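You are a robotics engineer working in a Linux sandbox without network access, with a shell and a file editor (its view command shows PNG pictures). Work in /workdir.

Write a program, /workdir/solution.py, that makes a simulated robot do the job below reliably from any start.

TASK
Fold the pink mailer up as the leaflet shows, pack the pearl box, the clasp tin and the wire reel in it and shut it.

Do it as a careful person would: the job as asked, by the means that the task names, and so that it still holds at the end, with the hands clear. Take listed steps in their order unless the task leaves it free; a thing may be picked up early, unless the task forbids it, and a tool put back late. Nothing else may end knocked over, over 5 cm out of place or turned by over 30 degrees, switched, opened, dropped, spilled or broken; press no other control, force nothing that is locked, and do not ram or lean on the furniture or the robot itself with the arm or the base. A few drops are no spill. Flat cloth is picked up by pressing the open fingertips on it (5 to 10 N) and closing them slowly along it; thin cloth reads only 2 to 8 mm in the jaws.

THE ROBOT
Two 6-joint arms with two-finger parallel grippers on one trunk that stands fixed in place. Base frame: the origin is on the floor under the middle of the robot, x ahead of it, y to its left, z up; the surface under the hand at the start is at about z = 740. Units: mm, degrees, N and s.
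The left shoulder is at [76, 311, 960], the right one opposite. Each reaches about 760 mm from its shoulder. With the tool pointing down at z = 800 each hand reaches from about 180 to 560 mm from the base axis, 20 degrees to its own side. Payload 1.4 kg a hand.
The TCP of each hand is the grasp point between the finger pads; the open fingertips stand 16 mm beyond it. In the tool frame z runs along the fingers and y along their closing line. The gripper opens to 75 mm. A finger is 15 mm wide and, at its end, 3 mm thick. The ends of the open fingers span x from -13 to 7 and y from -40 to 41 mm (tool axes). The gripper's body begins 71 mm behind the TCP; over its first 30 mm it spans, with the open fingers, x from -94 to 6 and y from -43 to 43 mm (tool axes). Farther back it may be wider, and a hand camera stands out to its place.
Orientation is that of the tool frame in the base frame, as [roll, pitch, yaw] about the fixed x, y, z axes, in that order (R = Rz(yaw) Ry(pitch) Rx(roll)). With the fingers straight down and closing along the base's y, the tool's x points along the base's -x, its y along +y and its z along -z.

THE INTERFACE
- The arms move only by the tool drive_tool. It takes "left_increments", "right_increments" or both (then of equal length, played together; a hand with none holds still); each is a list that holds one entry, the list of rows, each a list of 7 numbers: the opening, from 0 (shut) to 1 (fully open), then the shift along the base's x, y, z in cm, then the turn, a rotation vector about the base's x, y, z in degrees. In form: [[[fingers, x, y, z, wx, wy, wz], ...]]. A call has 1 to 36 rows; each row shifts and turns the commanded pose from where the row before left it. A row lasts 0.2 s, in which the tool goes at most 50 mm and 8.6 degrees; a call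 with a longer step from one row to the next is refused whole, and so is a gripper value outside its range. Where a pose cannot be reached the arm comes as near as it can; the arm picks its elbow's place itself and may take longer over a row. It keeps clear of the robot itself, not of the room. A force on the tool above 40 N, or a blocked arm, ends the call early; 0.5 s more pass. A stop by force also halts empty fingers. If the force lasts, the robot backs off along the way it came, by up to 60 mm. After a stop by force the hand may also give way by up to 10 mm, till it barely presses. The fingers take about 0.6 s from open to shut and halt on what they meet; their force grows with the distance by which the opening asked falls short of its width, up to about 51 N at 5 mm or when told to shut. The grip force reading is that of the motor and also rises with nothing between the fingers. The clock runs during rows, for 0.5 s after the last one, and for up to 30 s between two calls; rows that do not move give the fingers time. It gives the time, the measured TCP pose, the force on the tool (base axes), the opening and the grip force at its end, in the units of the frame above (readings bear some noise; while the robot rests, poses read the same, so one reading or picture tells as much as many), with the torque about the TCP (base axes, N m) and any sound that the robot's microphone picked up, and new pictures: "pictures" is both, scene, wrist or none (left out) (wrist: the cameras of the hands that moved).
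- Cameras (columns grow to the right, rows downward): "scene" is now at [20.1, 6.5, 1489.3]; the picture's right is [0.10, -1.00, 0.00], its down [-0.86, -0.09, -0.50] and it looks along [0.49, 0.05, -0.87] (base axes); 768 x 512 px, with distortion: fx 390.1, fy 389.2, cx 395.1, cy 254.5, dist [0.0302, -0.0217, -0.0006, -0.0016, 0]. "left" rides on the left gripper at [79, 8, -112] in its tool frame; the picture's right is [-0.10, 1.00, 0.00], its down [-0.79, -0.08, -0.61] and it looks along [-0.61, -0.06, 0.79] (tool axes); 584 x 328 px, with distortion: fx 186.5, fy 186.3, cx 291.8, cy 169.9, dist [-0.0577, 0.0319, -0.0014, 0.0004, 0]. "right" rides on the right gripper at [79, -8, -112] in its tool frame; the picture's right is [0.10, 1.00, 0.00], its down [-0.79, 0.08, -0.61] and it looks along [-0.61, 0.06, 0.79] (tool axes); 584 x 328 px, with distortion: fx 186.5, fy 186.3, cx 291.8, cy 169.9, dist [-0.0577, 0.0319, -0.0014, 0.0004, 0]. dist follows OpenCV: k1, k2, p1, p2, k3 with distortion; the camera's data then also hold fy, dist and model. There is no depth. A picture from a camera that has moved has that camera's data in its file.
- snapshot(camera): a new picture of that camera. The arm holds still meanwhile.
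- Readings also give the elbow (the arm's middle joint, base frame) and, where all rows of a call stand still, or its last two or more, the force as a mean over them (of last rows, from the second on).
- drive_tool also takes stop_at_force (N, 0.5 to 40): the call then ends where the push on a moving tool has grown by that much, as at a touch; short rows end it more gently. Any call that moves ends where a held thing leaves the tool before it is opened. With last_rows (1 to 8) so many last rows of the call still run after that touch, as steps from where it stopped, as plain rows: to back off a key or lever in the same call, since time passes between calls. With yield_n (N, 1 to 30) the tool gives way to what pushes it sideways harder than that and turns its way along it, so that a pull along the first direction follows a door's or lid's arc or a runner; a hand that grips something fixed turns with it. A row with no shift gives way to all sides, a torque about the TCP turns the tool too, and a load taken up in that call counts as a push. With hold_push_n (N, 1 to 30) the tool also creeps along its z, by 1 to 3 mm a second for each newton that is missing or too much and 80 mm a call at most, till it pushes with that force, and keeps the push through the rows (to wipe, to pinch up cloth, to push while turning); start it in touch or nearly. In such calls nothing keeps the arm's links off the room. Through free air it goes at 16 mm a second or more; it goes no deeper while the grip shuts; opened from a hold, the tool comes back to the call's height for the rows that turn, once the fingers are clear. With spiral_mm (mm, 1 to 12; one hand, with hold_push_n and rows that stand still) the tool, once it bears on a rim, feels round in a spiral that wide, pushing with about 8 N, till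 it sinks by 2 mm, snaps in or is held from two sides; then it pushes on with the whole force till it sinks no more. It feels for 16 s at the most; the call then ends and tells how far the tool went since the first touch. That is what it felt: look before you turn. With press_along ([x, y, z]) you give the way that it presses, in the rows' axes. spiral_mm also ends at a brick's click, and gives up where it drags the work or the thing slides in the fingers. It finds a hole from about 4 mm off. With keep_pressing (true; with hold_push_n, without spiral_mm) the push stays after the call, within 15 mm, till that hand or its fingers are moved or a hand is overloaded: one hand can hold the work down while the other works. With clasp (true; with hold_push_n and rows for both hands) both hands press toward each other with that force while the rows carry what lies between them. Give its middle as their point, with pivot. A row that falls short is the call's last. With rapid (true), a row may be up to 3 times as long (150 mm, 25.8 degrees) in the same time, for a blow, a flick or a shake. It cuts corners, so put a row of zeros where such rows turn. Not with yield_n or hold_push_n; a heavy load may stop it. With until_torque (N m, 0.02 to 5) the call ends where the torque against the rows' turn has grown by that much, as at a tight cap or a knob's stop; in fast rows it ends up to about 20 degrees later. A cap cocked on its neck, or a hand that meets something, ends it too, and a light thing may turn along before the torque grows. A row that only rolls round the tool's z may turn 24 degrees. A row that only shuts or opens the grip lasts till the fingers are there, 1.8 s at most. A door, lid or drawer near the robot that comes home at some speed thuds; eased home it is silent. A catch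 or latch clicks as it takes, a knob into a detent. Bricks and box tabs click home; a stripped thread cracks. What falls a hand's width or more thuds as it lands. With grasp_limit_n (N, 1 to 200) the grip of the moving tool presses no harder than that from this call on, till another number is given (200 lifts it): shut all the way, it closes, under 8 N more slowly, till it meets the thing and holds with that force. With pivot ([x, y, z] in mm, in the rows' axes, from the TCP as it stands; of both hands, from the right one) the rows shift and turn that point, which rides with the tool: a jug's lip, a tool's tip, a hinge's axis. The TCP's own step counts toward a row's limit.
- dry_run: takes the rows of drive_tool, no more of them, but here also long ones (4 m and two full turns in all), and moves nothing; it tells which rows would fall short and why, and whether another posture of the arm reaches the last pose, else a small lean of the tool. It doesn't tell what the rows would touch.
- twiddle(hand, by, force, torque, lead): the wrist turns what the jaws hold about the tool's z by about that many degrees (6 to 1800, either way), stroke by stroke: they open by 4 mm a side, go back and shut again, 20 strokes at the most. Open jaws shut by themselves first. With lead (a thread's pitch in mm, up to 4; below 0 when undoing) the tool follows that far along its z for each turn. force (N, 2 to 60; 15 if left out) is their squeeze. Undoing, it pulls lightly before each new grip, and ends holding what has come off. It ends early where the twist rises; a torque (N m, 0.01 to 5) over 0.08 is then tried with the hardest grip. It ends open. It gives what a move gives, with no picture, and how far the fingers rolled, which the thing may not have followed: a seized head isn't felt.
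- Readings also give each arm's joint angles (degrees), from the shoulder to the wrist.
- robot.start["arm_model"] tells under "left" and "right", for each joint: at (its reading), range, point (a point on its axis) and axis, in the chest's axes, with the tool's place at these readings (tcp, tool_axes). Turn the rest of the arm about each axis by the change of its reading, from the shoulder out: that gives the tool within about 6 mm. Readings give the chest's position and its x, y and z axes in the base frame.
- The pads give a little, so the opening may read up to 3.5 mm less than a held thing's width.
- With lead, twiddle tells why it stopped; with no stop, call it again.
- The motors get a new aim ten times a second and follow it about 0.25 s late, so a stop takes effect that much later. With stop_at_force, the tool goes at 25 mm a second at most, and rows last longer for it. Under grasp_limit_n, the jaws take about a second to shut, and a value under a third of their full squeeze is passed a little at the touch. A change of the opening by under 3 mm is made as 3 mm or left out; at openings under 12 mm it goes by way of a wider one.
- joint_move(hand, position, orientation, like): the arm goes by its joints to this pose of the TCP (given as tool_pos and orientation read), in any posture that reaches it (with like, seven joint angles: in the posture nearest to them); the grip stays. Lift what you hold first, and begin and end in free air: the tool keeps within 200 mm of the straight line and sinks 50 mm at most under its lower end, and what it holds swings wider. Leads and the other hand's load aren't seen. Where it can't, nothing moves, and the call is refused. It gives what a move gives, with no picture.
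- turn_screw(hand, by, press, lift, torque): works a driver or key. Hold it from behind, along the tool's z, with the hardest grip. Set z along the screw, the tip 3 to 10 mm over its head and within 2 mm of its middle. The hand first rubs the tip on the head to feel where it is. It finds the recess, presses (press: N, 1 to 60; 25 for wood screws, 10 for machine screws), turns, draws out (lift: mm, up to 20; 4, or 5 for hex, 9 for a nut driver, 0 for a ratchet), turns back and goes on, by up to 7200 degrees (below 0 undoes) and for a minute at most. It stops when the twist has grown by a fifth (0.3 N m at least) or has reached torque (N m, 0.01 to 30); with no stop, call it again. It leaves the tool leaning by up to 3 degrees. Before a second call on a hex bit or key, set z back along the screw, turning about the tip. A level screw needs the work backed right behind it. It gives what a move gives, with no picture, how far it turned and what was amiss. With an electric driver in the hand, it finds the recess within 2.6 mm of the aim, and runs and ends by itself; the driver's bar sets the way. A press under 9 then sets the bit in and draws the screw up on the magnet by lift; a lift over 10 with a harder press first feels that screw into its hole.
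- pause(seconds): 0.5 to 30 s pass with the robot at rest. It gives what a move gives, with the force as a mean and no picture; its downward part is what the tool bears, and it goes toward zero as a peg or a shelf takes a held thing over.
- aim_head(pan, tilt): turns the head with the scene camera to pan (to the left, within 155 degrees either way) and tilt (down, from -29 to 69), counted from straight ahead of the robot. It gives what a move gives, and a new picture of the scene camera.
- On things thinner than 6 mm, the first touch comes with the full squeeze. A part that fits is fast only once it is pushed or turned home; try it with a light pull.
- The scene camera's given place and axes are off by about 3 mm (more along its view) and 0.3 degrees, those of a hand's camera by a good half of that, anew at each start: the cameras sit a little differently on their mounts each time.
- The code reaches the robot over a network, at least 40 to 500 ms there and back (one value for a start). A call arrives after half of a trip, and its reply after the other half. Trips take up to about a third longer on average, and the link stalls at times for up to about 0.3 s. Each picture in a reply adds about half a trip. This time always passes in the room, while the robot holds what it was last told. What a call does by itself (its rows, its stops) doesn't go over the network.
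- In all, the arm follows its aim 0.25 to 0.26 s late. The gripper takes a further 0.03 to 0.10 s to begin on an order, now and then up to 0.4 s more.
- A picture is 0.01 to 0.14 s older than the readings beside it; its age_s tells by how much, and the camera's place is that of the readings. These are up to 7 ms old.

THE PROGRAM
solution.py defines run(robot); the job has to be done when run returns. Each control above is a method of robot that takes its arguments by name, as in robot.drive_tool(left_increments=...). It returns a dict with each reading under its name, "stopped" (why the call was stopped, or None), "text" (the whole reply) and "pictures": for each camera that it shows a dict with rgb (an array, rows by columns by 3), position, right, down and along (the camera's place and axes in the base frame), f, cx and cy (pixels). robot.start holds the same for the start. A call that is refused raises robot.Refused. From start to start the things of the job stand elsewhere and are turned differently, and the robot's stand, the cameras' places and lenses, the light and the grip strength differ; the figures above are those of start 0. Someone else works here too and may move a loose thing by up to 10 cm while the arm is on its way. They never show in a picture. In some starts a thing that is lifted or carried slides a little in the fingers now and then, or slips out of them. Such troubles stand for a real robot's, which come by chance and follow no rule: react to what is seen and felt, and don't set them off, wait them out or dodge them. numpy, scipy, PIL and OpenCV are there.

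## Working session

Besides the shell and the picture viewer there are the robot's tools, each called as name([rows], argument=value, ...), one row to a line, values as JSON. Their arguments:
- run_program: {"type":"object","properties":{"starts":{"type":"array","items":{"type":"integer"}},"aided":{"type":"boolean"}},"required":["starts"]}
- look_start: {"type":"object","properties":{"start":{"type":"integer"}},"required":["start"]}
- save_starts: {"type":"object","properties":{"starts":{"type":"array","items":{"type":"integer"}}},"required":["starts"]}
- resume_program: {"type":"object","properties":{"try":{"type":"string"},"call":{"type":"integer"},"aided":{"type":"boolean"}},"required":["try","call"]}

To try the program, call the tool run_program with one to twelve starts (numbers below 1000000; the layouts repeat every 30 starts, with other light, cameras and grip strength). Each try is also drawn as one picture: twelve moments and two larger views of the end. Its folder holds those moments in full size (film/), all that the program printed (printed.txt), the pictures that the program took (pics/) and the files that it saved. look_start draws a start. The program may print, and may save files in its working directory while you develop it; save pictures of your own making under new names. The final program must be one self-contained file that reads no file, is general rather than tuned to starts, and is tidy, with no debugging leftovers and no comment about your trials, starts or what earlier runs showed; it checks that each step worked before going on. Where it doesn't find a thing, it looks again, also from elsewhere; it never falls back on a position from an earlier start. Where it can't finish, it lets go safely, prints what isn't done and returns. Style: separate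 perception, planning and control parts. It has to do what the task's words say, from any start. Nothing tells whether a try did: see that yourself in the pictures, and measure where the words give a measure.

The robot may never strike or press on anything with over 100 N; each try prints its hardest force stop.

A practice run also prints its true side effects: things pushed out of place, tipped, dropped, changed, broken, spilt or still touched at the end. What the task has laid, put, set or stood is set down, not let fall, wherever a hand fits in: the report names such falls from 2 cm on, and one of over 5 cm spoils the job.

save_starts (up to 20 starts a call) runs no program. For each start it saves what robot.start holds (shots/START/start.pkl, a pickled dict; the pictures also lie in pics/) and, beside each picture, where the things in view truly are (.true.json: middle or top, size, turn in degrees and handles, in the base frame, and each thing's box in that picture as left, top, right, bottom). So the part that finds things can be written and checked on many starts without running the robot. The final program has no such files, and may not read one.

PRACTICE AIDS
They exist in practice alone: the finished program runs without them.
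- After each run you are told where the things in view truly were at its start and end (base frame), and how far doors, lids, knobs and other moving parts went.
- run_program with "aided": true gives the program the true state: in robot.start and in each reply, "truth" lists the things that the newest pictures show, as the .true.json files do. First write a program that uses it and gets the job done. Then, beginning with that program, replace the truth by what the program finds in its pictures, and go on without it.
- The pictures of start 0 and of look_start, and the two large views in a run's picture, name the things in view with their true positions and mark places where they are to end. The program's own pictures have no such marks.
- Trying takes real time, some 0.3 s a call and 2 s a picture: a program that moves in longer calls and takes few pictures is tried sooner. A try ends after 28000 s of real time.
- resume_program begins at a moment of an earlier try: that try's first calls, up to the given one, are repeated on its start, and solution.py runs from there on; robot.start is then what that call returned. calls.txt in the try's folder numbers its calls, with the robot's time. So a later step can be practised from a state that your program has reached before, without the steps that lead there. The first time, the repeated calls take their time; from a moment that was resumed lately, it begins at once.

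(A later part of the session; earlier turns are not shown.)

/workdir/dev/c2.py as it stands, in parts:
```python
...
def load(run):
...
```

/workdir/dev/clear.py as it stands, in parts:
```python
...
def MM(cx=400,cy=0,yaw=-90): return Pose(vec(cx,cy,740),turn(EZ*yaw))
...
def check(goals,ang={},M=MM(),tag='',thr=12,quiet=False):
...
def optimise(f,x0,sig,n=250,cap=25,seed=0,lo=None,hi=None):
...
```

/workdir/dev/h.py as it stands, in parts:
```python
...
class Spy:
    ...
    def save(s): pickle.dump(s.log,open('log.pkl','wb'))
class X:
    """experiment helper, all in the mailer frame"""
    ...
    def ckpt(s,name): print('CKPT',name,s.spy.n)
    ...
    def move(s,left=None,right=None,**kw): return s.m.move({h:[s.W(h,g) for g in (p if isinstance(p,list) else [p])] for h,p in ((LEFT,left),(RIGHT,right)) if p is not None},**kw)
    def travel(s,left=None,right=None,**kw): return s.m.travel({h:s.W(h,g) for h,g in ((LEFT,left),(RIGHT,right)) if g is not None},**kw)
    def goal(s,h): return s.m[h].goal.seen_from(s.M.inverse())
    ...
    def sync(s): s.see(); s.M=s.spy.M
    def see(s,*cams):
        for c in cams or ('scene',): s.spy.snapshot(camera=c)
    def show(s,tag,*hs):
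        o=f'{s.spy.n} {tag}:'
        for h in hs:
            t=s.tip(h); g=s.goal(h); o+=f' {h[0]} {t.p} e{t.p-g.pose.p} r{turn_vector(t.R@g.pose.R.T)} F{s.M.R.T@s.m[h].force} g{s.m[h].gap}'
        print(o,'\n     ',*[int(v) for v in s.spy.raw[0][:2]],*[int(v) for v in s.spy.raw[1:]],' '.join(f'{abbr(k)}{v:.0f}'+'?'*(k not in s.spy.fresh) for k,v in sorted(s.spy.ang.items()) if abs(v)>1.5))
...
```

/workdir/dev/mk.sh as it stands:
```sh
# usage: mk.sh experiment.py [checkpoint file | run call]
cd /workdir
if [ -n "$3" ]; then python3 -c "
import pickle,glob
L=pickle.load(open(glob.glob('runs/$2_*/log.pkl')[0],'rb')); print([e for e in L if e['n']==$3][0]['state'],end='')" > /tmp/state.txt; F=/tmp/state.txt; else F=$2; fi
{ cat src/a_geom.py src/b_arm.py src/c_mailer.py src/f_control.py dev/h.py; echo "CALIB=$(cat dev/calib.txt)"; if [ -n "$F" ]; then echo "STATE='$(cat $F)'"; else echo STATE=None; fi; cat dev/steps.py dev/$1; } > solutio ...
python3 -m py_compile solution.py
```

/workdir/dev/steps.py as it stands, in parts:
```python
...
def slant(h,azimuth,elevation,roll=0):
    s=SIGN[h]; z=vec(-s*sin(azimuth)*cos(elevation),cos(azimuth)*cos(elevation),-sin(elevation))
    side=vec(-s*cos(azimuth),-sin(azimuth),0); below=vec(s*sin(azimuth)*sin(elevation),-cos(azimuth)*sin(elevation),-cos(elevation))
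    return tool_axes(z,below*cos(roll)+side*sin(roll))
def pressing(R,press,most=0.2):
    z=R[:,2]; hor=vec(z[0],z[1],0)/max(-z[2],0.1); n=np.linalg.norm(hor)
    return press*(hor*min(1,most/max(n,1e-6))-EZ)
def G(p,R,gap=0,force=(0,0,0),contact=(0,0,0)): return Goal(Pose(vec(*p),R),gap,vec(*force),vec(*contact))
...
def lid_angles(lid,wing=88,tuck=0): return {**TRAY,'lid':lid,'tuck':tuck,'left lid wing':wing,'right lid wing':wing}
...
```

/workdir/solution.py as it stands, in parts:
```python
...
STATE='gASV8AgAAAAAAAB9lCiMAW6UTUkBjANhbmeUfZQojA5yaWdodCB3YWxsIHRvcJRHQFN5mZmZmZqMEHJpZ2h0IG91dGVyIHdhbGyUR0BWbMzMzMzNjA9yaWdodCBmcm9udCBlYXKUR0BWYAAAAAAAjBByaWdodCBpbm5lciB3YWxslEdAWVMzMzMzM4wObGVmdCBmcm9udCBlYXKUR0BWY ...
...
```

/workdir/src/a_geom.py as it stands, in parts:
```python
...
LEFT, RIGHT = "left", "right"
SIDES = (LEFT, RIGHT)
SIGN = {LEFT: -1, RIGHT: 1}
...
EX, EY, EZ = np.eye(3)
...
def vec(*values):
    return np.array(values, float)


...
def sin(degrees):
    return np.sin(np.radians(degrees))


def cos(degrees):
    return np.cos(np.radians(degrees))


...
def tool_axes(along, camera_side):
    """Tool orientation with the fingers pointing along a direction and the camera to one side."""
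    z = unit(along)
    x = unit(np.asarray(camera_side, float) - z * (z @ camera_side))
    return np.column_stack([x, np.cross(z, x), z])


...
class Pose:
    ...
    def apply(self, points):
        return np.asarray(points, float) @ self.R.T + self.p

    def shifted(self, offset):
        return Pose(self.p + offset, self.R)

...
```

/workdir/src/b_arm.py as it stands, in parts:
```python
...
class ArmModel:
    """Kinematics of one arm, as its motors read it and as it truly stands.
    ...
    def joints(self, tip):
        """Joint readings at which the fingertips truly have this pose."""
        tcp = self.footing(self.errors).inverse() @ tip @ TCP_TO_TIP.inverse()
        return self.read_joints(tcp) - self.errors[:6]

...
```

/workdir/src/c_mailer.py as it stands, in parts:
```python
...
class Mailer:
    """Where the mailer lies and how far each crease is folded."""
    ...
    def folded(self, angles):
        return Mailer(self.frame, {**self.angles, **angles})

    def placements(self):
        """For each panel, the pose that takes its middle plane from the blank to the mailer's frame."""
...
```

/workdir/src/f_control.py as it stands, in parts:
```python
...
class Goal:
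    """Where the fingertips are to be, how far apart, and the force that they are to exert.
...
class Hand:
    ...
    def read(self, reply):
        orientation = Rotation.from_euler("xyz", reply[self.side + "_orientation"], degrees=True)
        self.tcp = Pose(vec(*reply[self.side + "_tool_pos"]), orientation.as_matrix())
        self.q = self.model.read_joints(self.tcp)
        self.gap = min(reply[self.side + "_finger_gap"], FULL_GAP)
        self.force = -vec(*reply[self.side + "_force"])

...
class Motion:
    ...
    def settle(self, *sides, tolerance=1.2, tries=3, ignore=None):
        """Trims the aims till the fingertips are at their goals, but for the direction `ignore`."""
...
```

resume_program(try="057_start8", call=329, aided=true)

```text
start 8: the program ran to its end; ended at 647 s after 33 calls; force stops 0; side effects: none; picture: runs/058_start8/film.png
truly, at the start (base frame, mm): pink mailer middle [394.0, -21.0, 741.0], turned -88.0 degrees; pearl box middle [666.0, 266.0, 748.0], turned 91.0 degrees; pink mailer inside top [398.0, -21.0, 743.0], turned -88.0 degrees; clasp tin middle [423.0, 296.0, 748.0], turned 148.0 degrees; wire reel middle [491.0, -398.0, 748.0], turned 29.0 degrees; pink mailer right wall top middle [400.0, -186.0, 741.0], turned to 0.0 degrees (shut 90.0, open 0.0); pink mailer right outer wall middle [399.0, -151.0, 741.0], turned to -0.0 degrees (shut 90.0, open 0.0); pink mailer right front ear middle [312.0, -144.0, 741.0], turned to -0.0 degrees (shut 90.0, open 0.0); pink mailer right inner wall middle [402.0, -220.0, 741.0], turned to 0.0 degrees (shut 90.0, open 0.0); pink mailer left front ear middle [303.0, 95.0, 741.0], turned to -0.0 degrees (shut 90.0, open 0.0); pink mailer left outer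 wall middle [389.0, 109.0, 741.0], turned to -0.0 degrees (shut 90.0, open 0.0); pink mailer left wall top middle [387.0, 144.0, 741.0], turned to 0.0 degrees (shut 90.0, open 0.0); pink mailer right back ear middle [485.0, -138.0, 741.0], turned to 0.0 degrees (shut 90.0, open 0.0); pink mailer left inner wall middle [386.0, 178.0, 741.0], turned to 0.0 degrees (shut 90.0, open 0.0); pink mailer front wall middle [306.0, -25.0, 741.0], turned to 0.0 degrees (shut 90.0, open 0.0); pink mailer left back ear middle [476.0, 102.0, 741.0], turned to 0.0 degrees (shut 90.0, open 0.0)
truly, at the end (base frame, mm): pink mailer middle [444.0, -4.0, 741.0], turned -85.0 degrees; pearl box middle [666.0, 266.0, 748.0], turned 91.0 degrees; pink mailer inside top [448.0, -3.0, 743.0], turned -85.0 degrees; clasp tin middle [424.0, 268.0, 748.0], turned 147.0 degrees; wire reel middle [491.0, -398.0, 748.0], turned 29.0 degrees; pink mailer left lid wing middle [447.0, 87.0, 845.0], turned to 83.1 degrees (shut 90.0, open 0.0); pink mailer left wall top middle [435.0, 91.0, 805.0], turned to 81.0 degrees (shut 90.0, open 0.0); pink mailer right lid wing middle [464.0, -92.0, 845.0], turned to 82.9 degrees (shut 90.0, open 0.0); pink mailer right front ear middle [422.0, -101.0, 772.0], turned to 89.5 degrees (shut 90.0, open 0.0); pink mailer right wall top middle [453.0, -98.0, 805.0], turned to 80.5 degrees (shut 90.0, open 0.0); pink mailer left inner wall middle [436.0, 87.0, 775.0], turned to 98.3 degrees (shut 90.0, open 0.0); pink mailer left outer wall middle [435.0, 95.0, 773.0], turned to 89.6 degrees (shut 90.0, open 0.0); pink mailer right inner wall middle [453.0, -95.0, 775.0], turned to 98.7 degrees (shut 90.0, open 0.0); pink mailer right outer wall middle [454.0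, -102.0, 773.0], turned to 89.6 degrees (shut 90.0, open 0.0); pink mailer front wall middle [388.0, -9.0, 773.0], turned to 89.5 degrees (shut 90.0, open 0.0); pink mailer lid middle [476.0, -1.0, 854.0], turned to 23.6 degrees (shut 90.0, open 0.0)
truly, parts that move: pink mailer right wall top turns from 90 (shut) to 0 (open) degrees: 0 at the start, 0 to 80.5 on the way, 80.5 at the end; pink mailer right outer wall turns from 90 (shut) to 0 (open) degrees: -0 at the start, -0 to 90 on the way, 89.6 at the end; pink mailer right front ear turns from 90 (shut) to 0 (open) degrees: -0 at the start, -0 to 89.6 on the way, 89.5 at the end; pink mailer right inner wall turns from 90 (shut) to 0 (open) degrees: 0 at the start, 0 to 110.4 on the way, 98.7 at the end; pink mailer left front ear turns from 90 (shut) to 0 (open) degrees: -0 at the start, -0 to -0 on the way, -0 at the end; pink mailer left outer wall turns from 90 (shut) to 0 (open) degrees: -0 at the start, -0 to 89.6 on the way, 89.6 at the end; pink mailer left wall top turns from 90 (shut) to 0 (open) degrees: 0 at the start, 0 to 81 on the way, 81 at the end; pink mailer right back ear turns from 90 (shut) to 0 (open) degrees: 0 at the start, 0 to 0 on the way, 0 at the end
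   ! 335 heard: click, click
337 off: r [ 95.   -4.2 110.5] e[1.  0.8 0.5] r[ 0.3 -0.  -0.1] F[-0.8  3.3  0.5] g0.0 
      439 -4 -86 0 BW89 FW89 LBE90? LFE90? LIW98 LOW90 LWT81 RBE90? RFE90 RIW99 RLW-3 ROW90 RWT80
CKPT tray 341
348 grip: l [-116.5   62.   137.8] e[ 0.5  0.7 -0.6] r[ 0.1  0.  -0. ] F[0.1 0.5 0.3] g2.0 r [116.7  62.7 140.3] e[-0.3  1.4  1.9] r[ 0.4  0.1 -0.1] F[-0.2 -1.   0.2] g2.0 
      439 -5 -85 0 BW89? FW89 LBE90? LFE90? LIW98 LOW90 LWT81 RBE90? RFE90 RIW99 ROW90 RWT80
353 in: l [-83.9  30.6 139. ] e[ 2.1 -0.7 -0.5] r[ 0.2 -0.1 -0.1] F[-1.5 -1.6 -0.7] g2.0 r [ 84.8  33.2 140.8] e[-1.2  1.8  1.3] r[ 0.2 -0.1 -0.3] F[-0.1  0.  -2.7] g2.0 
      440 -5 -84 0 BW89? FW89 LBE90? LFE90? LIW98 LLW90 LOW90 LWT81 lid-2 RBE90? RFE90 RIW99 RLW94 ROW90 RWT80
355 lid 20: l [-86.1   7.  125.3] e[ 0.9 -0.3 -0.3] r[-0.1  0.5 -0.5] F[-1.2 -0.2 -4. ] g2.0 r [ 85.7   9.7 126.9] e[-1.3  2.4  1.3] r[0.  0.2 0.5] F[ 1.5 -0.2 -0.4] g2.0 
      443 -5 -84 0 BW89? FW89 LBE90? LFE90? LIW98 LLW87 LOW90 LWT81 lid16 RBE90? RFE90 RIW99 RLW92 ROW90 RWT80
357 lid 47: l [-87.4 -14.4  95.1] e[-0.4  0.4 -0.5] r[-0.2  0.6  0. ] F[-0.4 -0.3 -5. ] g2.0 r [ 85.7 -13.3  95.7] e[-1.3  1.5  0.2] r[0.3 0.  0.9] F[-0.1 -0.2 -2. ] g2.0 
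      445 -3 -85 0 BW89? FW89 LBE90? LFE90? LIW98 LLW88 LOW90 LWT81 lid44 RBE90? RFE90 RIW99 RLW90 ROW90 RWT80
360 open: l [-88.5 -13.2  97.3] e[-0.5  1.6  1.7] r[ 0.3 -0.2  0.3] F[-1.3 -0.3  3.7] g14.1 r [ 89.2 -11.2  97.7] e[1.2 3.6 2.1] r[ 0.7 -0.2 -0.2] F[-0.3 -1.2  0.6] g14.1 
      445 -3 -85 0 BW89? FW90 LBE90? LFE90? LIW98 LLW83 LOW90 LWT81 lid24 RBE90? RFE90 RIW99 RLW83 ROW90 RWT80
362 out: l [-91.9 -57.6 104.2] e[-1.   1.3 -0. ] r[ 0.1 -0.2  0. ] F[ 0.3 -0.8  1.7] g14.1 r [ 92.1 -57.7 103.2] e[ 1.2  1.2 -1.1] r[ 0.4 -0.4 -0.6] F[ 0.3 -0.8 -0.5] g14.1 
      444 -4 -85 0 BW89? FW90 LBE90? LFE90? LIW98 LLW83 LOW90 LWT81 lid24 RBE90? RFE90 RIW99 RLW83 ROW90 RWT80
CKPT wings 362
```

```bash
cd /workdir; cat >> dev/steps.py <<'EOF'
def backstop(X0=5,az=92,el=40,press=10):
    R=slant(LEFT,az,el,90); return Goal(Pose(vec(X0,67,4),R),0,pressing(R,press,0.2))
def tuck_goal(lid,t,r=48,X0=-5,load=1,S=(100,50,10),E=(50,42,-10),lift=4.5,low=0):
    P=Mailer(None).folded(lid_angles(lid,88,t)).placements()['tuck']; n,u=P.R[:,2],P.R[:,1]
    R=slant(RIGHT,*(vec(*S)+(vec(*E)-S)*np.clip((lid+t-60)/110,0,1)))
    N=4.3*(t-0.6*max(0,t-12))/r; Ml=4.5*max(0,lid-max(24,0.6*(lid-12)))+2*max(0,lid-24)
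    T=np.clip((Ml-N*(r+109.5*cos(t)))/(109.5*max(sin(t),0.2)),-0.7*N,0.7*N)
    return Goal(Pose(P.apply(vec(X0,229+r,-lift)),R),0,load*(N*n+T*u))
TUCK=[(24,0),(40,5),(55,14),(59,30),(56,60),(51,90),(51,113),(60,115),(68,114)]
EOF
cat > dev/t.py <<'EOF'
exec(open('/workdir/dev/clear.py').read())
M=MM(444,-4,-86)
for lid,t in TUCK:
    check({LEFT:backstop(),RIGHT:tuck_goal(lid,t)},lid_angles(lid,88,t),M,f'{lid} {t} {tuck_goal(lid,t).pose.p} {tuck_goal(lid,t).force*10}',thr=20)
EOF
python3 dev/t.py
```

```text
24 0 [ -5.   4. 212.] [ 0. -0.  0.]  l q[18. 71. 61. 26. 44. 30.] mg26 wind62 r q[ 28.  46.  47.  76.  52. -61.] mg12 wind0 | l.cam-left lid wing -1, l.body-back wall 6, l.body-lid 6, l.cam-left wall top 7, l.cam-left outer wall 7, l.body-left back ear 8, l.body-left lid wing 8, r.finger-tuck 9, l.body-left outer wall 9, l.body-left wall top 9, l.finger-back wall 9, l.finger-lid 9, l.cam-left inner wall 11, l.body-left inner wall 12, l.cam-left front ear 12, l.cam-lid 15, l.cam-left back ear 16
40 5 [ -5. -38. 189.] [ 0. -5. -1.]  l q[18. 71. 61. 26. 44. 30.] mg26 wind62 r q[ 31.  33.  73.  60.  52. -59.] mg27 wind4 | l.cam-left lid wing -1, l.body-lid 6, l.body-back wall 6, l.cam-left wall top 7, l.cam-left outer wall 7, l.body-left back ear 8, l.body-left outer wall 9, l.body-left lid wing 9, l.body-left wall top 9, l.finger-back wall 9, l.finger-lid 9, l.cam-left inner wall 11, l.body-left inner wall 12, r.finger-tuck 12, l.cam-left front ear 12, l.cam-lid 15, l.cam-left back ear 16
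55 14 [ -5. -71. 153.] [  0. -10.  -8.]  l q[18. 71. 61. 26. 44. 30.] mg26 wind62 r q[ 33.  25.  95.  42.  53. -52.] mg44 wind10 | l.cam-left lid wing -0, l.body-lid 6, l.body-back wall 6, l.cam-left wall top 7, l.cam-left outer wall 7, l.body-left back ear 8, l.body-left outer wall 9, l.body-left wall top 9, l.body-left lid wing 9, l.finger-lid 9, l.finger-back wall 9, l.cam-lid 10, l.cam-left inner wall 11, l.body-left inner wall 12, l.cam-left front ear 12, r.finger-tuck 15, l.cam-left back ear 16
59 30 [ -5. -81. 131.] [  0.   6. -18.]  l q[18. 71. 61. 26. 44. 30.] mg26 wind62 r q[ 34.  20. 108.  25.  56. -44.] mg54 wind8 | l.cam-left lid wing 0, l.body-lid 6, l.body-back wall 6, l.cam-left wall top 7, l.cam-left outer wall 7, l.cam-lid 7, l.body-left back ear 8, l.body-left outer wall 9, l.body-left wall top 9, l.finger-lid 9, l.finger-back wall 9, l.body-left lid wing 10, l.cam-left inner wall 11, l.body-left inner wall 12, l.cam-left front ear 12, l.cam-left back ear 16, r.finger-tuck 17
56 60 [ -5. -76. 113.] [  0.  20. -22.]  l q[18. 71. 61. 26. 44. 30.] mg26 wind62 r q[ 35.  18. 119.   9.  62. -34.] mg56 wind11 | l.cam-left lid wing -0, l.body-lid 6, l.body-back wall 6, l.cam-left wall top 7, l.cam-left outer wall 7, l.body-left back ear 8, l.body-left outer wall 9, l.body-left wall top 9, l.cam-lid 9, l.body-left lid wing 9, l.finger-lid 9, l.finger-back wall 9, l.cam-left inner wall 11, l.body-left inner wall 12, l.cam-left front ear 12, r.finger-tuck 15, l.cam-left back ear 16
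51 90 [ -5. -59. 103.] [  0.  30. -25.]  l q[18. 71. 61. 26. 44. 30.] mg26 wind62 r q[ 36.  18. 123.  -3.  68. -27.] mg52 wind14 | l.cam-left lid wing -0, l.body-lid 6, l.body-back wall 6, l.cam-left wall top 7, l.cam-left outer wall 7, l.body-left back ear 8, l.body-left outer wall 9, l.body-left wall top 9, l.body-left lid wing 9, l.finger-lid 9, l.finger-back wall 9, l.cam-left inner wall 11, l.body-left inner wall 12, l.cam-left front ear 12, l.cam-lid 13, r.finger-tuck 14, l.cam-left back ear 16
51 113 [ -5. -43.  92.] [  0.  40. -29.]  l q[18. 71. 61. 26. 44. 30.] mg26 wind62 r q[ 38.  20. 125. -11.  76. -22.] mg50 wind17 | l.cam-left lid wing -0, l.body-lid 6, l.body-back wall 6, l.cam-left wall top 7, l.cam-left outer wall 7, l.body-left back ear 8, l.body-left outer wall 9, l.body-left wall top 9, l.body-left lid wing 9, l.finger-lid 9, l.finger-back wall 9, l.cam-left inner wall 11, l.body-left inner wall 12, l.cam-left front ear 12, l.cam-lid 13, r.finger-tuck 13, l.cam-left back ear 16, l.cam-tuck 18, r.finger-lid 20
60 115 [ -5. -44.  75.] [  0.  45. -26.]  l q[18. 71. 61. 26. 44. 30.] mg26 wind62 r q[ 39.  22. 128. -17.  79. -20.] mg47 wind21 | l.cam-left lid wing 0, l.cam-lid 6, l.body-lid 6, l.body-back wall 6, l.cam-left wall top 7, l.cam-left outer wall 7, l.body-left back ear 8, r.finger-tuck 8, l.body-left outer wall 9, l.body-left wall top 9, l.finger-lid 9, l.finger-back wall 9, l.body-left lid wing 10, l.cam-left inner wall 11, l.body-left inner wall 12, l.cam-left front ear 12, r.finger-lid 13, l.cam-left back ear 16, l.cam-tuck 16
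68 114 [ -5. -46.  61.] [  0.  47. -23.]  l q[18. 71. 61. 26. 44. 30.] mg26 wind62 r q[ 39.  25. 129. -20.  79. -20.] mg46 wind24 | l.cam-lid 0, l.cam-left lid wing 0, r.finger-tuck 5, l.body-back wall 6, l.body-lid 6, l.cam-left wall top 7, l.cam-left outer wall 7, r.finger-lid 7, l.body-left back ear 8, l.body-left outer wall 9, l.body-left wall top 9, l.finger-back wall 9, l.finger-lid 9, l.body-left lid wing 10, l.cam-left inner wall 11, r.finger-front wall 11, l.body-left inner wall 12, l.cam-left front ear 12, l.cam-left back ear 16, r.body-tuck 16, r.body-lid 16, l.cam-tuck 19
```

```bash
cd /workdir; cat >> dev/steps.py <<'EOF'
def backstop(X0=-22,az=95,el=34,press=9):
    R=slant(LEFT,az,el,90); return Goal(Pose(vec(X0,67,5),R),0,pressing(R,press,0.2))
def tuck(x,trace=True,r=40,X0=-22):
    g=backstop(); tg=lambda a,t,**k: tuck_goal(a,t,r,X0,**k)
    x.travel(left=G((-190,-40,170),slant(LEFT,50,45,30))); 
    x.travel(left=Goal(g.pose.shifted(vec(-110,30,70)))); x.move(left=[Goal(g.pose.shifted(vec(0,20,12))),Goal(g.pose.shifted(EZ*5))]); x.m.settle(LEFT,tolerance=2)
    x.move(left=[Goal(g.pose.shifted(-EZ*2)),g],speed=80,keep_trim=True)
    x.travel(right=G((190,-40,190),slant(RIGHT,60,45,0))); s=tg(10,0,load=0)
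    x.travel(right=Goal(s.pose.shifted(vec(170,10,30)))); x.move(right=s); x.m.settle(RIGHT,tolerance=2); x.see(); x.show('ready',LEFT,RIGHT)
    for a,t in TUCK[1:]:
        x.move(right=tg(a,t),speed=40); x.see(); x.show(f'{a} {t}',RIGHT)
    x.m.settle(RIGHT); x.see(); x.show('settled',LEFT,RIGHT)
EOF
cat > dev/e28.py <<'EOF'
def run(robot):
    x=X(robot,8,STATE)
    try:
        x.sync(); tuck(x); x.ckpt('curled')
    finally: x.spy.save()
EOF
sh dev/mk.sh e28.py 058 361
```

```text
(no output)
```

resume_program(try="058_start8", call=361, aided=true)

```text
start 8: the program ran to its end; ended at 702 s after 36 calls; force stops 0; side effects: mailer back is still touched; picture: runs/059_start8/film.png
truly, at the start (base frame, mm): pink mailer middle [394.0, -21.0, 741.0], turned -88.0 degrees; pearl box middle [666.0, 266.0, 748.0], turned 91.0 degrees; pink mailer inside top [398.0, -21.0, 743.0], turned -88.0 degrees; clasp tin middle [423.0, 296.0, 748.0], turned 148.0 degrees; wire reel middle [491.0, -398.0, 748.0], turned 29.0 degrees; pink mailer right wall top middle [400.0, -186.0, 741.0], turned to 0.0 degrees (shut 90.0, open 0.0); pink mailer right outer wall middle [399.0, -151.0, 741.0], turned to -0.0 degrees (shut 90.0, open 0.0); pink mailer right front ear middle [312.0, -144.0, 741.0], turned to -0.0 degrees (shut 90.0, open 0.0); pink mailer right inner wall middle [402.0, -220.0, 741.0], turned to 0.0 degrees (shut 90.0, open 0.0); pink mailer left front ear middle [303.0, 95.0, 741.0], turned to -0.0 degrees (shut 90.0, open 0.0); pink mailer left outer wall middle [389.0, 109.0, 741.0], turned to -0.0 degrees (shut 90.0, open 0.0); pink mailer left wall top middle [387.0, 144.0, 741.0], turned to 0.0 degrees (shut 90.0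, open 0.0); pink mailer right back ear middle [485.0, -138.0, 741.0], turned to 0.0 degrees (shut 90.0, open 0.0); pink mailer left inner wall middle [386.0, 178.0, 741.0], turned to 0.0 degrees (shut 90.0, open 0.0); pink mailer front wall middle [306.0, -25.0, 741.0], turned to 0.0 degrees (shut 90.0, open 0.0); pink mailer left back ear middle [476.0, 102.0, 741.0], turned to 0.0 degrees (shut 90.0, open 0.0)
truly, at the end (base frame, mm): pink mailer middle [447.0, -4.0, 741.0], turned -83.0 degrees; pearl box middle [666.0, 266.0, 748.0], turned 91.0 degrees; clasp tin middle [424.0, 268.0, 748.0], turned 147.0 degrees; wire reel middle [491.0, -398.0, 748.0], turned 29.0 degrees; pink mailer back wall middle [503.0, 3.0, 773.0], turned to 90.6 degrees (shut 90.0, open 0.0); pink mailer front wall middle [391.0, -11.0, 773.0], turned to 89.5 degrees (shut 90.0, open 0.0); pink mailer left inner wall middle [436.0, 86.0, 775.0], turned to 98.2 degrees (shut 90.0, open 0.0); pink mailer left outer wall middle [435.0, 93.0, 773.0], turned to 89.6 degrees (shut 90.0, open 0.0); pink mailer left wall top middle [435.0, 90.0, 805.0], turned to 81.0 degrees (shut 90.0, open 0.0); pink mailer lid middle [483.0, 0.0, 856.0], turned to 20.0 degrees (shut 90.0, open 0.0); pink mailer left lid wing middle [451.0, 88.0, 848.0], turned to 79.0 degrees (shut 90.0, open 0.0); pink mailer right front ear middle [427.0, -103.0, 772.0], turned to 89.5 degrees (shut 90.0, open 0.0); pink mailer right wall top middle [459.0, -99.0, 805.0], turned to 80.6 degrees (shut 90.0, open 0.0); pink mailer right inner wall middle [458.0, -95.0, 775.0], turned to 98.7 degrees (shut 90.0, open 0.0); pink mailer tuck flap middle [455.0, -3.0, 933.0], turned to -0.7 degrees (shut 90.0, open 0.0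); pink mailer right lid wing middle [473.0, -93.0, 848.0], turned to 78.6 degrees (shut 90.0, open 0.0)
truly, parts that move: pink mailer right wall top turns from 90 (shut) to 0 (open) degrees: 0 at the start, 0 to 80.6 on the way, 80.6 at the end; pink mailer right outer wall turns from 90 (shut) to 0 (open) degrees: -0 at the start, -0 to 89.7 on the way, 89.6 at the end; pink mailer right front ear turns from 90 (shut) to 0 (open) degrees: -0 at the start, -0 to 89.5 on the way, 89.5 at the end; pink mailer right inner wall turns from 90 (shut) to 0 (open) degrees: 0 at the start, 0 to 101.3 on the way, 98.7 at the end; pink mailer left front ear turns from 90 (shut) to 0 (open) degrees: -0 at the start, -0 to -0 on the way, -0 at the end; pink mailer left outer wall turns from 90 (shut) to 0 (open) degrees: -0 at the start, -0 to 89.6 on the way, 89.6 at the end; pink mailer left wall top turns from 90 (shut) to 0 (open) degrees: 0 at the start, 0 to 81 on the way, 81 at the end; pink mailer right back ear turns from 90 (shut) to 0 (open) degrees: 0 at the start, 0 to 0 on the way, 0 at the end
9.1  60.   13.5 109.1  50.6 -86.4]
   ! 372 right hand out of reach, approached as far as the arm can: row 1 (row 1: joint 4 at its end (1 is at the shoulder); short by 6.0 mm and 0.0 degrees)
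   MARGIN right [-22.   42.3 213.1] [ 28.9  63.2  13.5  88.9  51.7 -60.4]
377 ready: l [-23.1  66.1   2.2] e[-1.1 -0.9 -2.8] r[0.4 1.  0.1] F[ 2.  -1.3 -7.5] g0.0 r [-20.8  30.1 195.6] e[  1.2 -12.2 -17.5] r[-1.6  0.3 -0. ] F[ 1.3 -2.5  1.3] g0.0 
      447 -4 -83 0 BW91 FW90 LBE90? LFE90? LIW98 LLW80 LOW90 LWT81 lid21 RBE90? RFE90? RIW99 RLW79 ROW90 RWT80?
379 40 5: r [-22.3 -59.5 183.4] e[ -0.3 -26.8   0.3] r[-6.3 -0.7  0.3] F[ 1.  -1.6 -1.6] g0.0 
      447 -4 -83 0 BW91 FW90 LBE90? LFE90? LIW98 LLW80 LOW90 LWT81 lid20 RBE90? RFE90? RIW99 RLW79 ROW90 RWT80?
381 55 14: r [-16.2 -93.1 143.2] e[  5.8 -29.3  -6.9] r[-6.8 -1.6  0. ] F[ 0.  -2.2  0.2] g0.0 
      447 -4 -83 0 BW91 FW90 LBE90? LFE90? LIW98 LLW80 LOW90 LWT81 lid20 RBE90? RFE90? RIW99 RLW79 ROW90 RWT81
383 59 30: r [-14.9 -93.2 124.8] e[  7.1 -20.3  -5.9] r[-4.5 -1.  -0.6] F[-1.3  1.3 -0.5] g0.0 
      447 -4 -83 0 BW91 FW90 LBE90? LFE90? LIW98 LLW79 LOW90 LWT81 lid20 RBE90? RFE90? RIW99 RLW79 ROW90 RWT81
385 56 60: r [-13.1 -81.  111.6] e[  8.9 -12.8  -5. ] r[-3.2 -0.7 -0.8] F[ 1.  -0.7 -0.3] g0.0 
      447 -4 -83 0 BW91 FW90 LBE90? LFE90? LIW98 LLW79 LOW90 LWT81 lid20 RBE90? RFE90 RIW99 RLW79 ROW90? RWT81
387 51 90: r [ -8.9 -62.3 103.3] e[13.1 -8.7 -5.8] r[-2.6 -0.4 -1.7] F[ 2.1 -3.6  0.7] g0.0 
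      447 -4 -83 0 BW91 FW90 LBE90? LFE90? LIW98 LLW79 LOW90 LWT81 lid20 RBE90? RFE90 RIW99 RLW79 ROW90? RWT81
389 51 113: r [ -7.5 -47.3  97.9] e[14.5 -6.7 -1.7] r[-2.   0.1 -2.1] F[-0.9 -0.1 -0.8] g0.0 
      447 -4 -83 0 BW91 FW90 LBE90? LFE90? LIW98 LLW79 LOW90 LWT81 lid20 RBE90? RFE90 RIW99 RLW79 ROW90? RWT81
391 60 115: r [ -9.2 -44.3  87.6] e[12.8 -0.7  4.3] r[-0.6  0.9 -2.2] F[ 0.3 -0.1  0.2] g0.0 
      447 -4 -83 0 BW91 FW90 LBE90? LFE90? LIW98 LLW79 LOW90 LWT81 lid20 RBE90? RFE90 RIW99 RLW79 ROW90? RWT81
393 68 114: r [-10.9 -43.2  79.7] e[11.1  2.6 10.7] r[ 0.8  1.5 -2.5] F[ 0.2 -1.3 -1.1] g0.0 
      447 -4 -83 0 BW91 FW90 LBE90? LFE90? LIW98 LLW79 LOW90 LWT81 lid20 RBE90? RFE90 RIW99 RLW79 ROW90? RWT81
397 settled: l [-23.1  66.1   2.2] e[-1.1 -0.9 -2.8] r[0.4 1.  0.1] F[ 1.8 -0.6 -7.8] g0.0 r [-23.1 -44.9  67.5] e[-1.1  0.9 -1.5] r[ 0.  -0.1  0.1] F[-0.5 -0.7  1.1] g0.0 
      447 -4 -83 0 BW91 FW90 LBE90? LFE90? LIW98 LLW79 LOW90 LWT81 lid20 RBE90? RFE90 RIW99 RLW79 ROW90? RWT81
CKPT curled 397
```

```bash
cd /workdir; cat > dev/t.py <<'EOF'
exec(open('/workdir/dev/clear.py').read())
M=MM(447,0,-90)
def bs(X0,az,el,roll):
    R=slant(LEFT,az,el,roll); return Goal(Pose(vec(X0,67,5),R),0,pressing(R,9,0.2))
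for X0 in (-20,-5,10):
    optimise(lambda az,el,roll:[[(a+(8 if 'back wall' in n or 'finger' in n else 0),n) for a,n in check({LEFT:bs(X0,az,el,roll)},lid_angles(l,84),M,quiet=True)] for l in (22,65)],(98,32,90),(4,4,8),n=50)
for X0 in (-10,15):
  for lid in (14,22):
    def f(az,el,roll):
        P=Mailer(None).folded(lid_angles(lid,88,0)).placements()['tuck']
        g=Goal(Pose(P.apply(vec(X0,229+42,-4.5)),slant(RIGHT,az,el,roll)))
        return [[(a+(8 if 'finger' in n else 0),n) for a,n in check({RIGHT:g},lid_angles(lid,84),M,quiet=True)]]
    optimise(f,(85,45,0),(6,6,15),n=150)
EOF
time python3 dev/t.py
```

```text
[96, 35, 91] [(11, 'l.body-lid'), (11, 'l.body-lid'), (12, 'l.body-left back ear'), (12, 'l.body-left back ear'), (13, 'l.joint'), (13, 'l.joint')]
[96, 34, 89] [(11, 'l.body-lid'), (11, 'l.body-lid'), (12, 'l.joint'), (12, 'l.joint'), (13, 'l.body-left lid wing'), (14, 'l.body-left back ear')]
[97, 31, 73] [(5, 'l.body-lid'), (6, 'l.body-lid'), (10, 'l.cam-left outer wall'), (10, 'l.cam-left outer wall'), (10, 'l.joint'), (10, 'l.joint')]
[102, 35, -3] [(15, 'r.finger-tuck'), (22, 'r.joint'), (31, 'r.body-tuck'), (55, 'r.cam-tuck'), (163, 'r.wx'), (172, 'r.camx')]
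[105, 40, -7] [(17, 'r.finger-tuck'), (25, 'r.joint'), (64, 'r.cam-tuck'), (153, 'r.wx'), (167, 'r.camx'), (218, 'r.cam-table')]
[103, 35, -2] [(15, 'r.finger-tuck'), (22, 'r.joint'), (39, 'r.body-tuck'), (165, 'r.wx'), (172, 'r.camx'), (209, 'r.cam-table')]
[104, 41, -7] [(17, 'r.finger-tuck'), (24, 'r.joint'), (81, 'r.cam-tuck'), (152, 'r.wx'), (166, 'r.camx'), (220, 'r.cam-table')]
real	0m13.177s
user	0m12.496s
sys	0m0.122s
```

```bash
cd /workdir; cat >> dev/steps.py <<'EOF'
def backstop(X0=-12,az=96,el=34,press=9):
    R=slant(LEFT,az,el,89); return Goal(Pose(vec(X0,67,5),R),0,pressing(R,press,0.2))
def tuck(x,trace=True,r=42,X0=-10):
    g=backstop(); tg=lambda a,t,**k: tuck_goal(a,t,r,X0,S=(102,35,0),**k)
    x.move(**{h:Goal(x.goal(h).pose.shifted(vec(SIGN[h]*130,0,30))) for h in SIDES})
    s=tg(12,0,load=0)
    x.travel(left=Goal(g.pose.shifted(vec(-170,25,90))),right=Goal(s.pose.shifted(vec(170,10,10)))); x.see(); x.show('gate')
    x.move(left=[Goal(g.pose.shifted(vec(0,15,10))),Goal(g.pose.shifted(EZ*5))],right=s); x.m.settle(LEFT,RIGHT,tolerance=2)
    x.move(left=[Goal(g.pose.shifted(-EZ*2)),g],speed=80,keep_trim=True)
    x.see(); x.show('ready',LEFT,RIGHT)
    for a,t in TUCK[1:]:
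        x.move(right=tg(a,t),speed=40); x.see(); x.show(f'{a} {t}',RIGHT)
    x.m.settle(RIGHT); x.see(); x.show('settled',LEFT,RIGHT)
EOF
sh dev/mk.sh e28.py 058 361
```

```text
(no output)
```

resume_program(try="058_start8", call=361, aided=true)

```text
start 8: the program ran to its end; ended at 688 s after 32 calls; force stops 0; side effects: none; picture: runs/060_start8/film.png
truly, at the start (base frame, mm): pink mailer middle [394.0, -21.0, 741.0], turned -88.0 degrees; pearl box middle [666.0, 266.0, 748.0], turned 91.0 degrees; pink mailer inside top [398.0, -21.0, 743.0], turned -88.0 degrees; clasp tin middle [423.0, 296.0, 748.0], turned 148.0 degrees; wire reel middle [491.0, -398.0, 748.0], turned 29.0 degrees; pink mailer right wall top middle [400.0, -186.0, 741.0], turned to 0.0 degrees (shut 90.0, open 0.0); pink mailer right outer wall middle [399.0, -151.0, 741.0], turned to -0.0 degrees (shut 90.0, open 0.0); pink mailer right front ear middle [312.0, -144.0, 741.0], turned to -0.0 degrees (shut 90.0, open 0.0); pink mailer right inner wall middle [402.0, -220.0, 741.0], turned to 0.0 degrees (shut 90.0, open 0.0); pink mailer left front ear middle [303.0, 95.0, 741.0], turned to -0.0 degrees (shut 90.0, open 0.0); pink mailer left outer wall middle [389.0, 109.0, 741.0], turned to -0.0 degrees (shut 90.0, open 0.0); pink mailer left wall top middle [387.0, 144.0, 741.0], turned to 0.0 degrees (shut 90.0, open 0.0); pink mailer right back ear middle [485.0, -138.0, 741.0], turned to 0.0 degrees (shut 90.0, open 0.0); pink mailer left inner wall middle [386.0, 178.0, 741.0], turned to 0.0 degrees (shut 90.0, open 0.0); pink mailer front wall middle [306.0, -25.0, 741.0], turned to 0.0 degrees (shut 90.0, open 0.0); pink mailer left back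 ear middle [476.0, 102.0, 741.0], turned to 0.0 degrees (shut 90.0, open 0.0)
truly, at the end (base frame, mm): pink mailer middle [346.0, -8.0, 821.0], turned -85.0 degrees; pearl box middle [666.0, 266.0, 748.0], turned 91.0 degrees; pink mailer inside top [343.0, -8.0, 824.0], turned -85.0 degrees; clasp tin middle [424.0, 268.0, 748.0], turned 147.0 degrees; pink mailer front wall middle [346.0, -8.0, 757.0], turned to 90.0 degrees (shut 90.0, open 0.0); pink mailer back wall middle [292.0, -13.0, 855.0], turned to 91.0 degrees (shut 90.0, open 0.0); pink mailer right inner wall middle [325.0, -102.0, 805.0], turned to 98.7 degrees (shut 90.0, open 0.0); pink mailer left front ear middle [327.0, 86.0, 779.0], turned to 89.5 degrees (shut 90.0, open 0.0); pink mailer right outer wall middle [327.0, -109.0, 806.0], turned to 89.6 degrees (shut 90.0, open 0.0); pink mailer left outer wall middle [310.0, 88.0, 806.0], turned to 89.6 degrees (shut 90.0, open 0.0); pink mailer left wall top middle [282.0, 82.0, 791.0], turned to 81.0 degrees (shut 90.0, open 0.0); pink mailer lid middle [231.0, -18.0, 796.0], turned to 22.7 degrees (shut 90.0, open 0.0); pink mailer right lid wing middle [257.0, -106.0, 781.0], turned to 82.4 degrees (shut 90.0, open 0.0); pink mailer left lid wing middle [242.0, 73.0, 781.0], turned to 82.3 degrees (shut 90.0, open 0.0); pink mailer tuck flap middle [182.0, -22.0, 730.0], turned to 1.3 degrees (shut 90.0, open 0.0); leaflet middle [812.0, 12.0, 873.0], turned -92.0 degrees
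truly, parts that move: pink mailer right wall top turns from 90 (shut) to 0 (open) degrees: 0 at the start, 0 to 80.6 on the way, 80.6 at the end; pink mailer right outer wall turns from 90 (shut) to 0 (open) degrees: -0 at the start, -0 to 89.6 on the way, 89.6 at the end; pink mailer right front ear turns from 90 (shut) to 0 (open) degrees: -0 at the start, -0 to 89.5 on the way, 89.5 at the end; pink mailer right inner wall turns from 90 (shut) to 0 (open) degrees: 0 at the start, 0 to 98.7 on the way, 98.7 at the end; pink mailer left front ear turns from 90 (shut) to 0 (open) degrees: -0 at the start, -0 to 89.5 on the way, 89.5 at the end; pink mailer left outer wall turns from 90 (shut) to 0 (open) degrees: -0 at the start, -0 to 89.6 on the way, 89.6 at the end; pink mailer left wall top turns from 90 (shut) to 0 (open) degrees: 0 at the start, 0 to 81 on the way, 81 at the end; pink mailer right back ear turns from 90 (shut) to 0 (open) degrees: 0 at the start, 0 to 0 on the way, 0 at the end
ach, approached as far as the arm can: row 3 (row 3: joint 4 at its end (1 is at the shoulder); short by 8.0 mm and 3.0 degrees)
367 gate: 
      444 -4 -85 0 BW91 FW89 LBE90? LFE90 LIW98 LLW83 LOW90 LWT81 lid24 RBE90? RFE90? RIW99? RLW83 ROW90 RWT80
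373 ready: l [-13.1  65.7   2.3] e[-1.1 -1.3 -2.7] r[ 0.4  0.4 -0.2] F[ 2.1 -4.1 -9.1] g0.0 r [-10.1  36.  213.7] e[-0.1 -0.9 -0.7] r[-0.1 -0.1  0.1] F[-0.   0.9  0.5] g0.0 
      444 -4 -85 0 BW91 FW90 LBE90? LFE90 LIW98 LLW83 LOW90 LWT81 lid24 RBE90? RFE90? RIW99 RLW83 ROW90 RWT80?
375 40 5: r [-10.  -53.7 192.4] e[  0.  -19.6   7.9] r[-4.6  0.7 -0.1] F[-0.1 -6.3 -0.8] g0.0 
      441 -4 -85 17 BW91? FW90 LBE90? LFE90 LIW98 LLW84 LOW90 LWT81 lid25 RBE90? RFE90? RIW99 RLW84 ROW90 RWT80?
377 55 14: r [ -5.5 -87.9 149.6] e[  4.5 -22.3  -1.4] r[-5.6 -0.6 -0.2] F[ 0.3 -3.3  0.3] g0.0 
      425 -5 -85 46 BW91 FW90 LBE90? LFE90? LIW98 LLW84 LOW90? LWT81 lid25 RBE90? RFE90? RIW99 RLW84 ROW90 RWT80
379 59 30: r [ -4.1 -88.6 128.6] e[  5.9 -13.7  -2.2] r[-3.8 -0.7 -1.4] F[ 0.2 -2.2  0.2] g0.0 
      346 -12 -85 123 BW91 FW90 LBE90? LFE90 LIW98 LLW84? LOW90 LWT81 lid23 RBE90? RFE90 RIW99 RLW84? ROW90 RWT81
381 56 60: r [ -1.2 -77.1 115. ] e[ 8.8 -7.  -0.8] r[-2.4 -0.4 -2.1] F[ 0.7 -0.8 -0.1] g0.0 
      352 -12 -85 119 BW91 FW90 LBE90? LFE90 LIW98 LLW84? LOW90 LWT81 lid23 RBE90? RFE90 RIW99 RLW82 ROW90 RWT81
383 51 90: r [ -0.7 -58.2 110. ] e[ 9.3 -3.3  2.4] r[-0.7  0.5 -2.5] F[-1.   0.8 -2.4] g0.0 
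      352 -12 -85 119 BW91 FW90 LBE90? LFE90 LIW98 LLW84? LOW90 LWT81 lid23 RBE90? RFE90 RIW99 RLW82 ROW90 RWT81
385 51 113: r [  2.2 -41.9 100.8] e[12.2 -0.7  3. ] r[-0.2  0.8 -3.1] F[ 0.1  0.9 -1. ] g0.0 
      352 -12 -85 119 BW91 FW90 LBE90? LFE90 LIW98 LLW84? LOW90 LWT81 lid23 RBE90? RFE90 RIW99 RLW82 ROW90 RWT81
387 60 115: r [  0.2 -39.5  89.8] e[10.2  4.2  8.5] r[ 1.6  1.3 -3.1] F[-0.5 -0.5 -2.1] g0.0 
      352 -12 -85 119 BW91 FW90 LBE90? LFE90 LIW98 LLW84? LOW90 LWT81 lid23 RBE90? RFE90 RIW99 RLW82 ROW90 RWT81
389 68 114: r [  0.3 -38.4  78.5] e[10.3  7.5 11.5] r[ 2.   1.6 -3.2] F[-1.   0.4 -1.1] g0.0 
      352 -12 -85 119 BW91 FW90 LBE90? LFE90 LIW98 LLW84? LOW90 LWT81 lid23 RBE90? RFE90 RIW99 RLW82 ROW90 RWT81
393 settled: l [-13.1  65.7   2.5] e[-1.1 -1.3 -2.5] r[ 0.4  0.4 -0.2] F[ 1.4 -2.4 -8. ] g0.0 r [-11.2 -46.4  67.2] e[-1.2 -0.5  0.2] r[-0.2 -0.   0.2] F[-0.6 -1.3  0.4] g0.0 
      346 -8 -85 119 BW91 FW90 LBE90? LFE90 LIW98 LLW84? LOW90 LWT81 lid23 RBE90? RFE90 RIW99 RLW82 ROW90 RWT81
CKPT curled 393
```

```bash
cd /workdir; head -c 900 runs/060_start8/printed.txt; python3 - <<'EOF'
exec(''.join(open('/workdir/src/'+f).read() for f in ('a_geom.py','b_arm.py','c_mailer.py','f_control.py')))
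import pickle,base64
np.set_printoptions(precision=1,suppress=True,linewidth=200)
L=pickle.load(open('runs/060_start8/log.pkl','rb'))
for e in L[:14]:
    if e['call']!='drive_tool': continue
    d=pickle.loads(base64.b64decode(e['state'])); r=e['r']
    print(e['n'],'aim',d['right'][1],'trim',d['right'][2],'q',np.array(r['right_joint angles']))
EOF
sed -n 360,376p runs/060_start8/calls.txt | cut -c1-260
```

```text
   MARGIN left [-222.3  -62.3  134.3] [ 36.5   7.4 177.8 -81.5 126.7   4.7]
   MARGIN right [219.4 -65.5 134.3] [ 19.7   7.9 176.9 -86.  104.2   2.4]
   MARGIN right [160.   46.8 224.4] [   2.8   65.6   13.5  118.4   37.9 -113. ]
   ! 366 right hand out of reach, approached as far as the arm can: row 3 (row 3: joint 4 at its end (1 is at the shoulder); short by 8.0 mm and 3.0 degrees)
367 gate: 
      444 -4 -85 0 BW91 FW89 LBE90? LFE90 LIW98 LLW83 LOW90 LWT81 lid24 RBE90? RFE90? RIW99? RLW83 ROW90 RWT80
373 ready: l [-13.1  65.7   2.3] e[-1.1 -1.3 -2.7] r[ 0.4  0.4 -0.2] F[ 2.1 -4.1 -9.1] g0.0 r [-10.1  36.  213.7] e[-0.1 -0.9 -0.7] r[-0.1 -0.1  0.1] F[-0.   0.9  0.5] g0.0 
      444 -4 -85 0 BW91 FW90 LBE90? LFE90 LIW98 LLW83 LOW90 LWT81 lid24 RBE90? RFE90? RIW99 RLW83 ROW90 RWT80?
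375 40 5: r [-10.  -53.7 192.4] e[  0.  -19.6   7.9] r[-4.6  0.7 -0.1] F[-0.1 -6.3 -0.8] g0.0 
      441 363 aim [ 19.6   7.5 173.  -86.  103.9   2.2] trim [-0.1 -0.4  0.   0.  -0.3 -0.2] q [ 18.7   8.7   0.  173.  -87.  103.3   1.9]
364 aim [   2.7   66.    21.8   86.3   37.7 -113.2] trim [-0.1  0.4 -0.2  0.3 -0.3 -0.2] q [  6.1  54.    0.   52.5  50.8  51.1 -89.6]
365 aim [   2.7   66.    21.8   86.3   37.7 -113.2] trim [-0.1  0.4 -0.2  0.3 -0.3 -0.2] q [   2.7   67.     0.    20.5   77.9   37.7 -113.3]
366 aim [   2.9   65.3   22.2   86.3   38.1 -112.9] trim [ 0.  -0.4  0.2  0.3  0.1  0.1] q [   2.7   61.8    0.    31.6   82.1   37.5 -112.6]
368 aim [ 23.5  50.1  43.4  74.2  35.6 -77.1] trim [ 0.1 -0.  -0.2 -0.2 -0.2  0.2] q [ 23.5  49.5   0.   44.1  77.5  34.5 -76.9]
369 aim [ 23.3  50.7  43.   70.7  36.9 -77.6] trim [-0.1  0.6 -0.6 -3.6  1.2 -0.2] q [ 23.4  49.6   0.   44.   73.7  35.4 -76.8]
370 aim [ 23.3  51.2  42.6  71.2  37.4 -78. ] trim [-0.1  1.1 -1.  -3.2  1.6 -0.7] q [ 23.4  50.    0.   43.5  74.1  35.8 -77. ]
371 aim [ 23.3  51.6  42.4  71.5  37.4 -78.6] trim [-0.1  1.5 -1.2 -2.9  1.7 -1.3] q [ 23.4  50.3   0.   43.5  74.4  36.  -77.6]
372 aim [ 23.3  51.6  42.4  71.5  37.4 -78.6] trim [-0.1  1.5 -1.2 -2.9  1.7 -1.3] q [ 23.4  50.3   0.   43.5  74.4  35.9 -77.6]
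374 aim [ 26.8  29.5  84.9  49.8  36.2 -71.5] trim [ 0.1 -0.4  0.2 -0.3  0.1  0.2] q [ 26.7  28.5   0.   85.4  52.5  34.3 -70.7]
360 644.5 s snapshot
361 646.2 s drive_tool
362 646.4 s snapshot
363 648.4 s drive_tool
364 656.4 s drive_tool
365 659.5 s drive_tool
366 661.0 s drive_tool
367 661.1 s snapshot
368 664.0 s drive_tool
369 665.1 s drive_tool
370 666.2 s drive_tool
371 667.3 s drive_tool
372 668.6 s drive_tool
373 668.7 s snapshot
374 671.5 s drive_tool
375 671.7 s snapshot
376 673.7 s drive_tool
```

```bash
cd /workdir; cat >> dev/steps.py <<'EOF'
def tuck_grip(lid,t,phi=60,X0=62,r=36,gap=0,back=0,flip=1,F=(0,0,0)):
    P=Mailer(None).folded(lid_angles(lid,88,t)).placements()['tuck']
    T=P@Pose(vec(X0,229+r,0),tool_axes(-vec(sin(phi),cos(phi),0),flip*vec(-cos(phi),sin(phi),0)))
    return Goal(T.shifted(-T.R[:,2]*back),gap,vec(*F))
def stop_goal(X0=0,az=98,el=30,roll=80,F=0,z=52,off=0):
    return Goal(Pose(vec(X0,64+off,z),slant(LEFT,az,el,roll)),0,-EY*F)
EOF
cat > dev/t.py <<'EOF'
exec(open('/workdir/dev/clear.py').read())
M=MM(444,0,-90)
for flip in (1,-1):
  for top in (75,90):
    def f(phi,X0,r):
        out=[]
        for t,gap,back in ((0,24,50),(0,0,0),(45,0,0),(top,0,0),(45,24,50)):
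            o=check({RIGHT:tuck_grip(24,t,phi,X0,r,gap,back,flip)},lid_angles(24,84,t),M,quiet=True)
            out.append([(a+(5 if 'finger' in n else 0),f'{n}@{t}') for a,n in o if n!='r.finger-tuck'])
        return out
    x=optimise(f,(55,55,36),(10,6,4),n=70,lo=(0,0,25),hi=(100,64,42))
    for t in (0,45,top): print('    ',ArmModel(RIGHT).joints(M@tuck_grip(24,t,*x,flip=flip).pose))
for X0 in (0,25):
    optimise(lambda az,el,roll:[[(a+(8 if 'back wall' in n or 'finger' in n else 0),n) for a,n in check({LEFT:stop_goal(X0,az,el,roll,5)},lid_angles(l,84),M,quiet=True)] for l in (22,65)],(98,30,70),(4,4,12),n=90)
EOF
time python3 dev/t.py
```

```text
[78, 64, 26] [(7, 'r.joint@75'), (9, 'r.joint@0'), (12, 'r.finger-right lid wing@75'), (15, 'r.joint@0'), (15, 'r.joint@45'), (15, 'r.finger-lid@0')]
     [  7.  38. 116. -20.  16. 114.]
     [  7.  43. 123. -61.  19.  99.]
     [  7.  49. 123. -86.  19.  87.]
[80, 49, 29] [(-1, 'r.joint@90'), (0, 'r.joint@0'), (5, 'r.finger-right lid wing@90'), (10, 'r.finger-right lid wing@45'), (10, 'r.finger-lid@0'), (11, 'r.finger-lid@45')]
     [  9.  40. 117. -30.  16. 123.]
     [  9.  44. 122. -64.  19. 101.]
     [  9.  52. 120. -94.  19.  79.]
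[0, 23, 25] [(-8, 'r.joint@75'), (21, 'r.wrist-plate@75'), (22, 'r.joint@0'), (23, 'r.fore-plate@75'), (25, 'r.wx@45'), (32, 'r.joint@0')]
     [ 45.  39.  64.  61. 105. -47.]
     [ 57.  26. 118. -17. 140. -59.]
     [  59.   56.  122. -101.  148. -101.]
[91, 38, 25] [(2, 'r.joint@45'), (3, 'r.joint@90'), (7, 'r.joint@0'), (8, 'r.joint@45'), (9, 'r.finger-right lid wing@90'), (15, 'r.joint@0')]
     [ 12.  35. 125. -75.  12. -18.]
     [ 13.  39. 135. -85.  12. -65.]
     [  13.   50.  132.  -90.   12. -114.]
[98, 24, 74] [(13, 'l.finger-back wall'), (13, 'l.finger-back wall'), (14, 'l.finger-lid'), (14, 'l.finger-lid'), (17, 'l.joint'), (17, 'l.joint')]
[98, 30, 62] [(11, 'l.cam-left lid wing'), (11, 'l.body-lid'), (12, 'l.finger-back wall'), (12, 'l.finger-back wall'), (13, 'l.finger-lid'), (13, 'l.finger-lid')]
real	0m25.635s
user	0m24.834s
sys	0m0.113s
```

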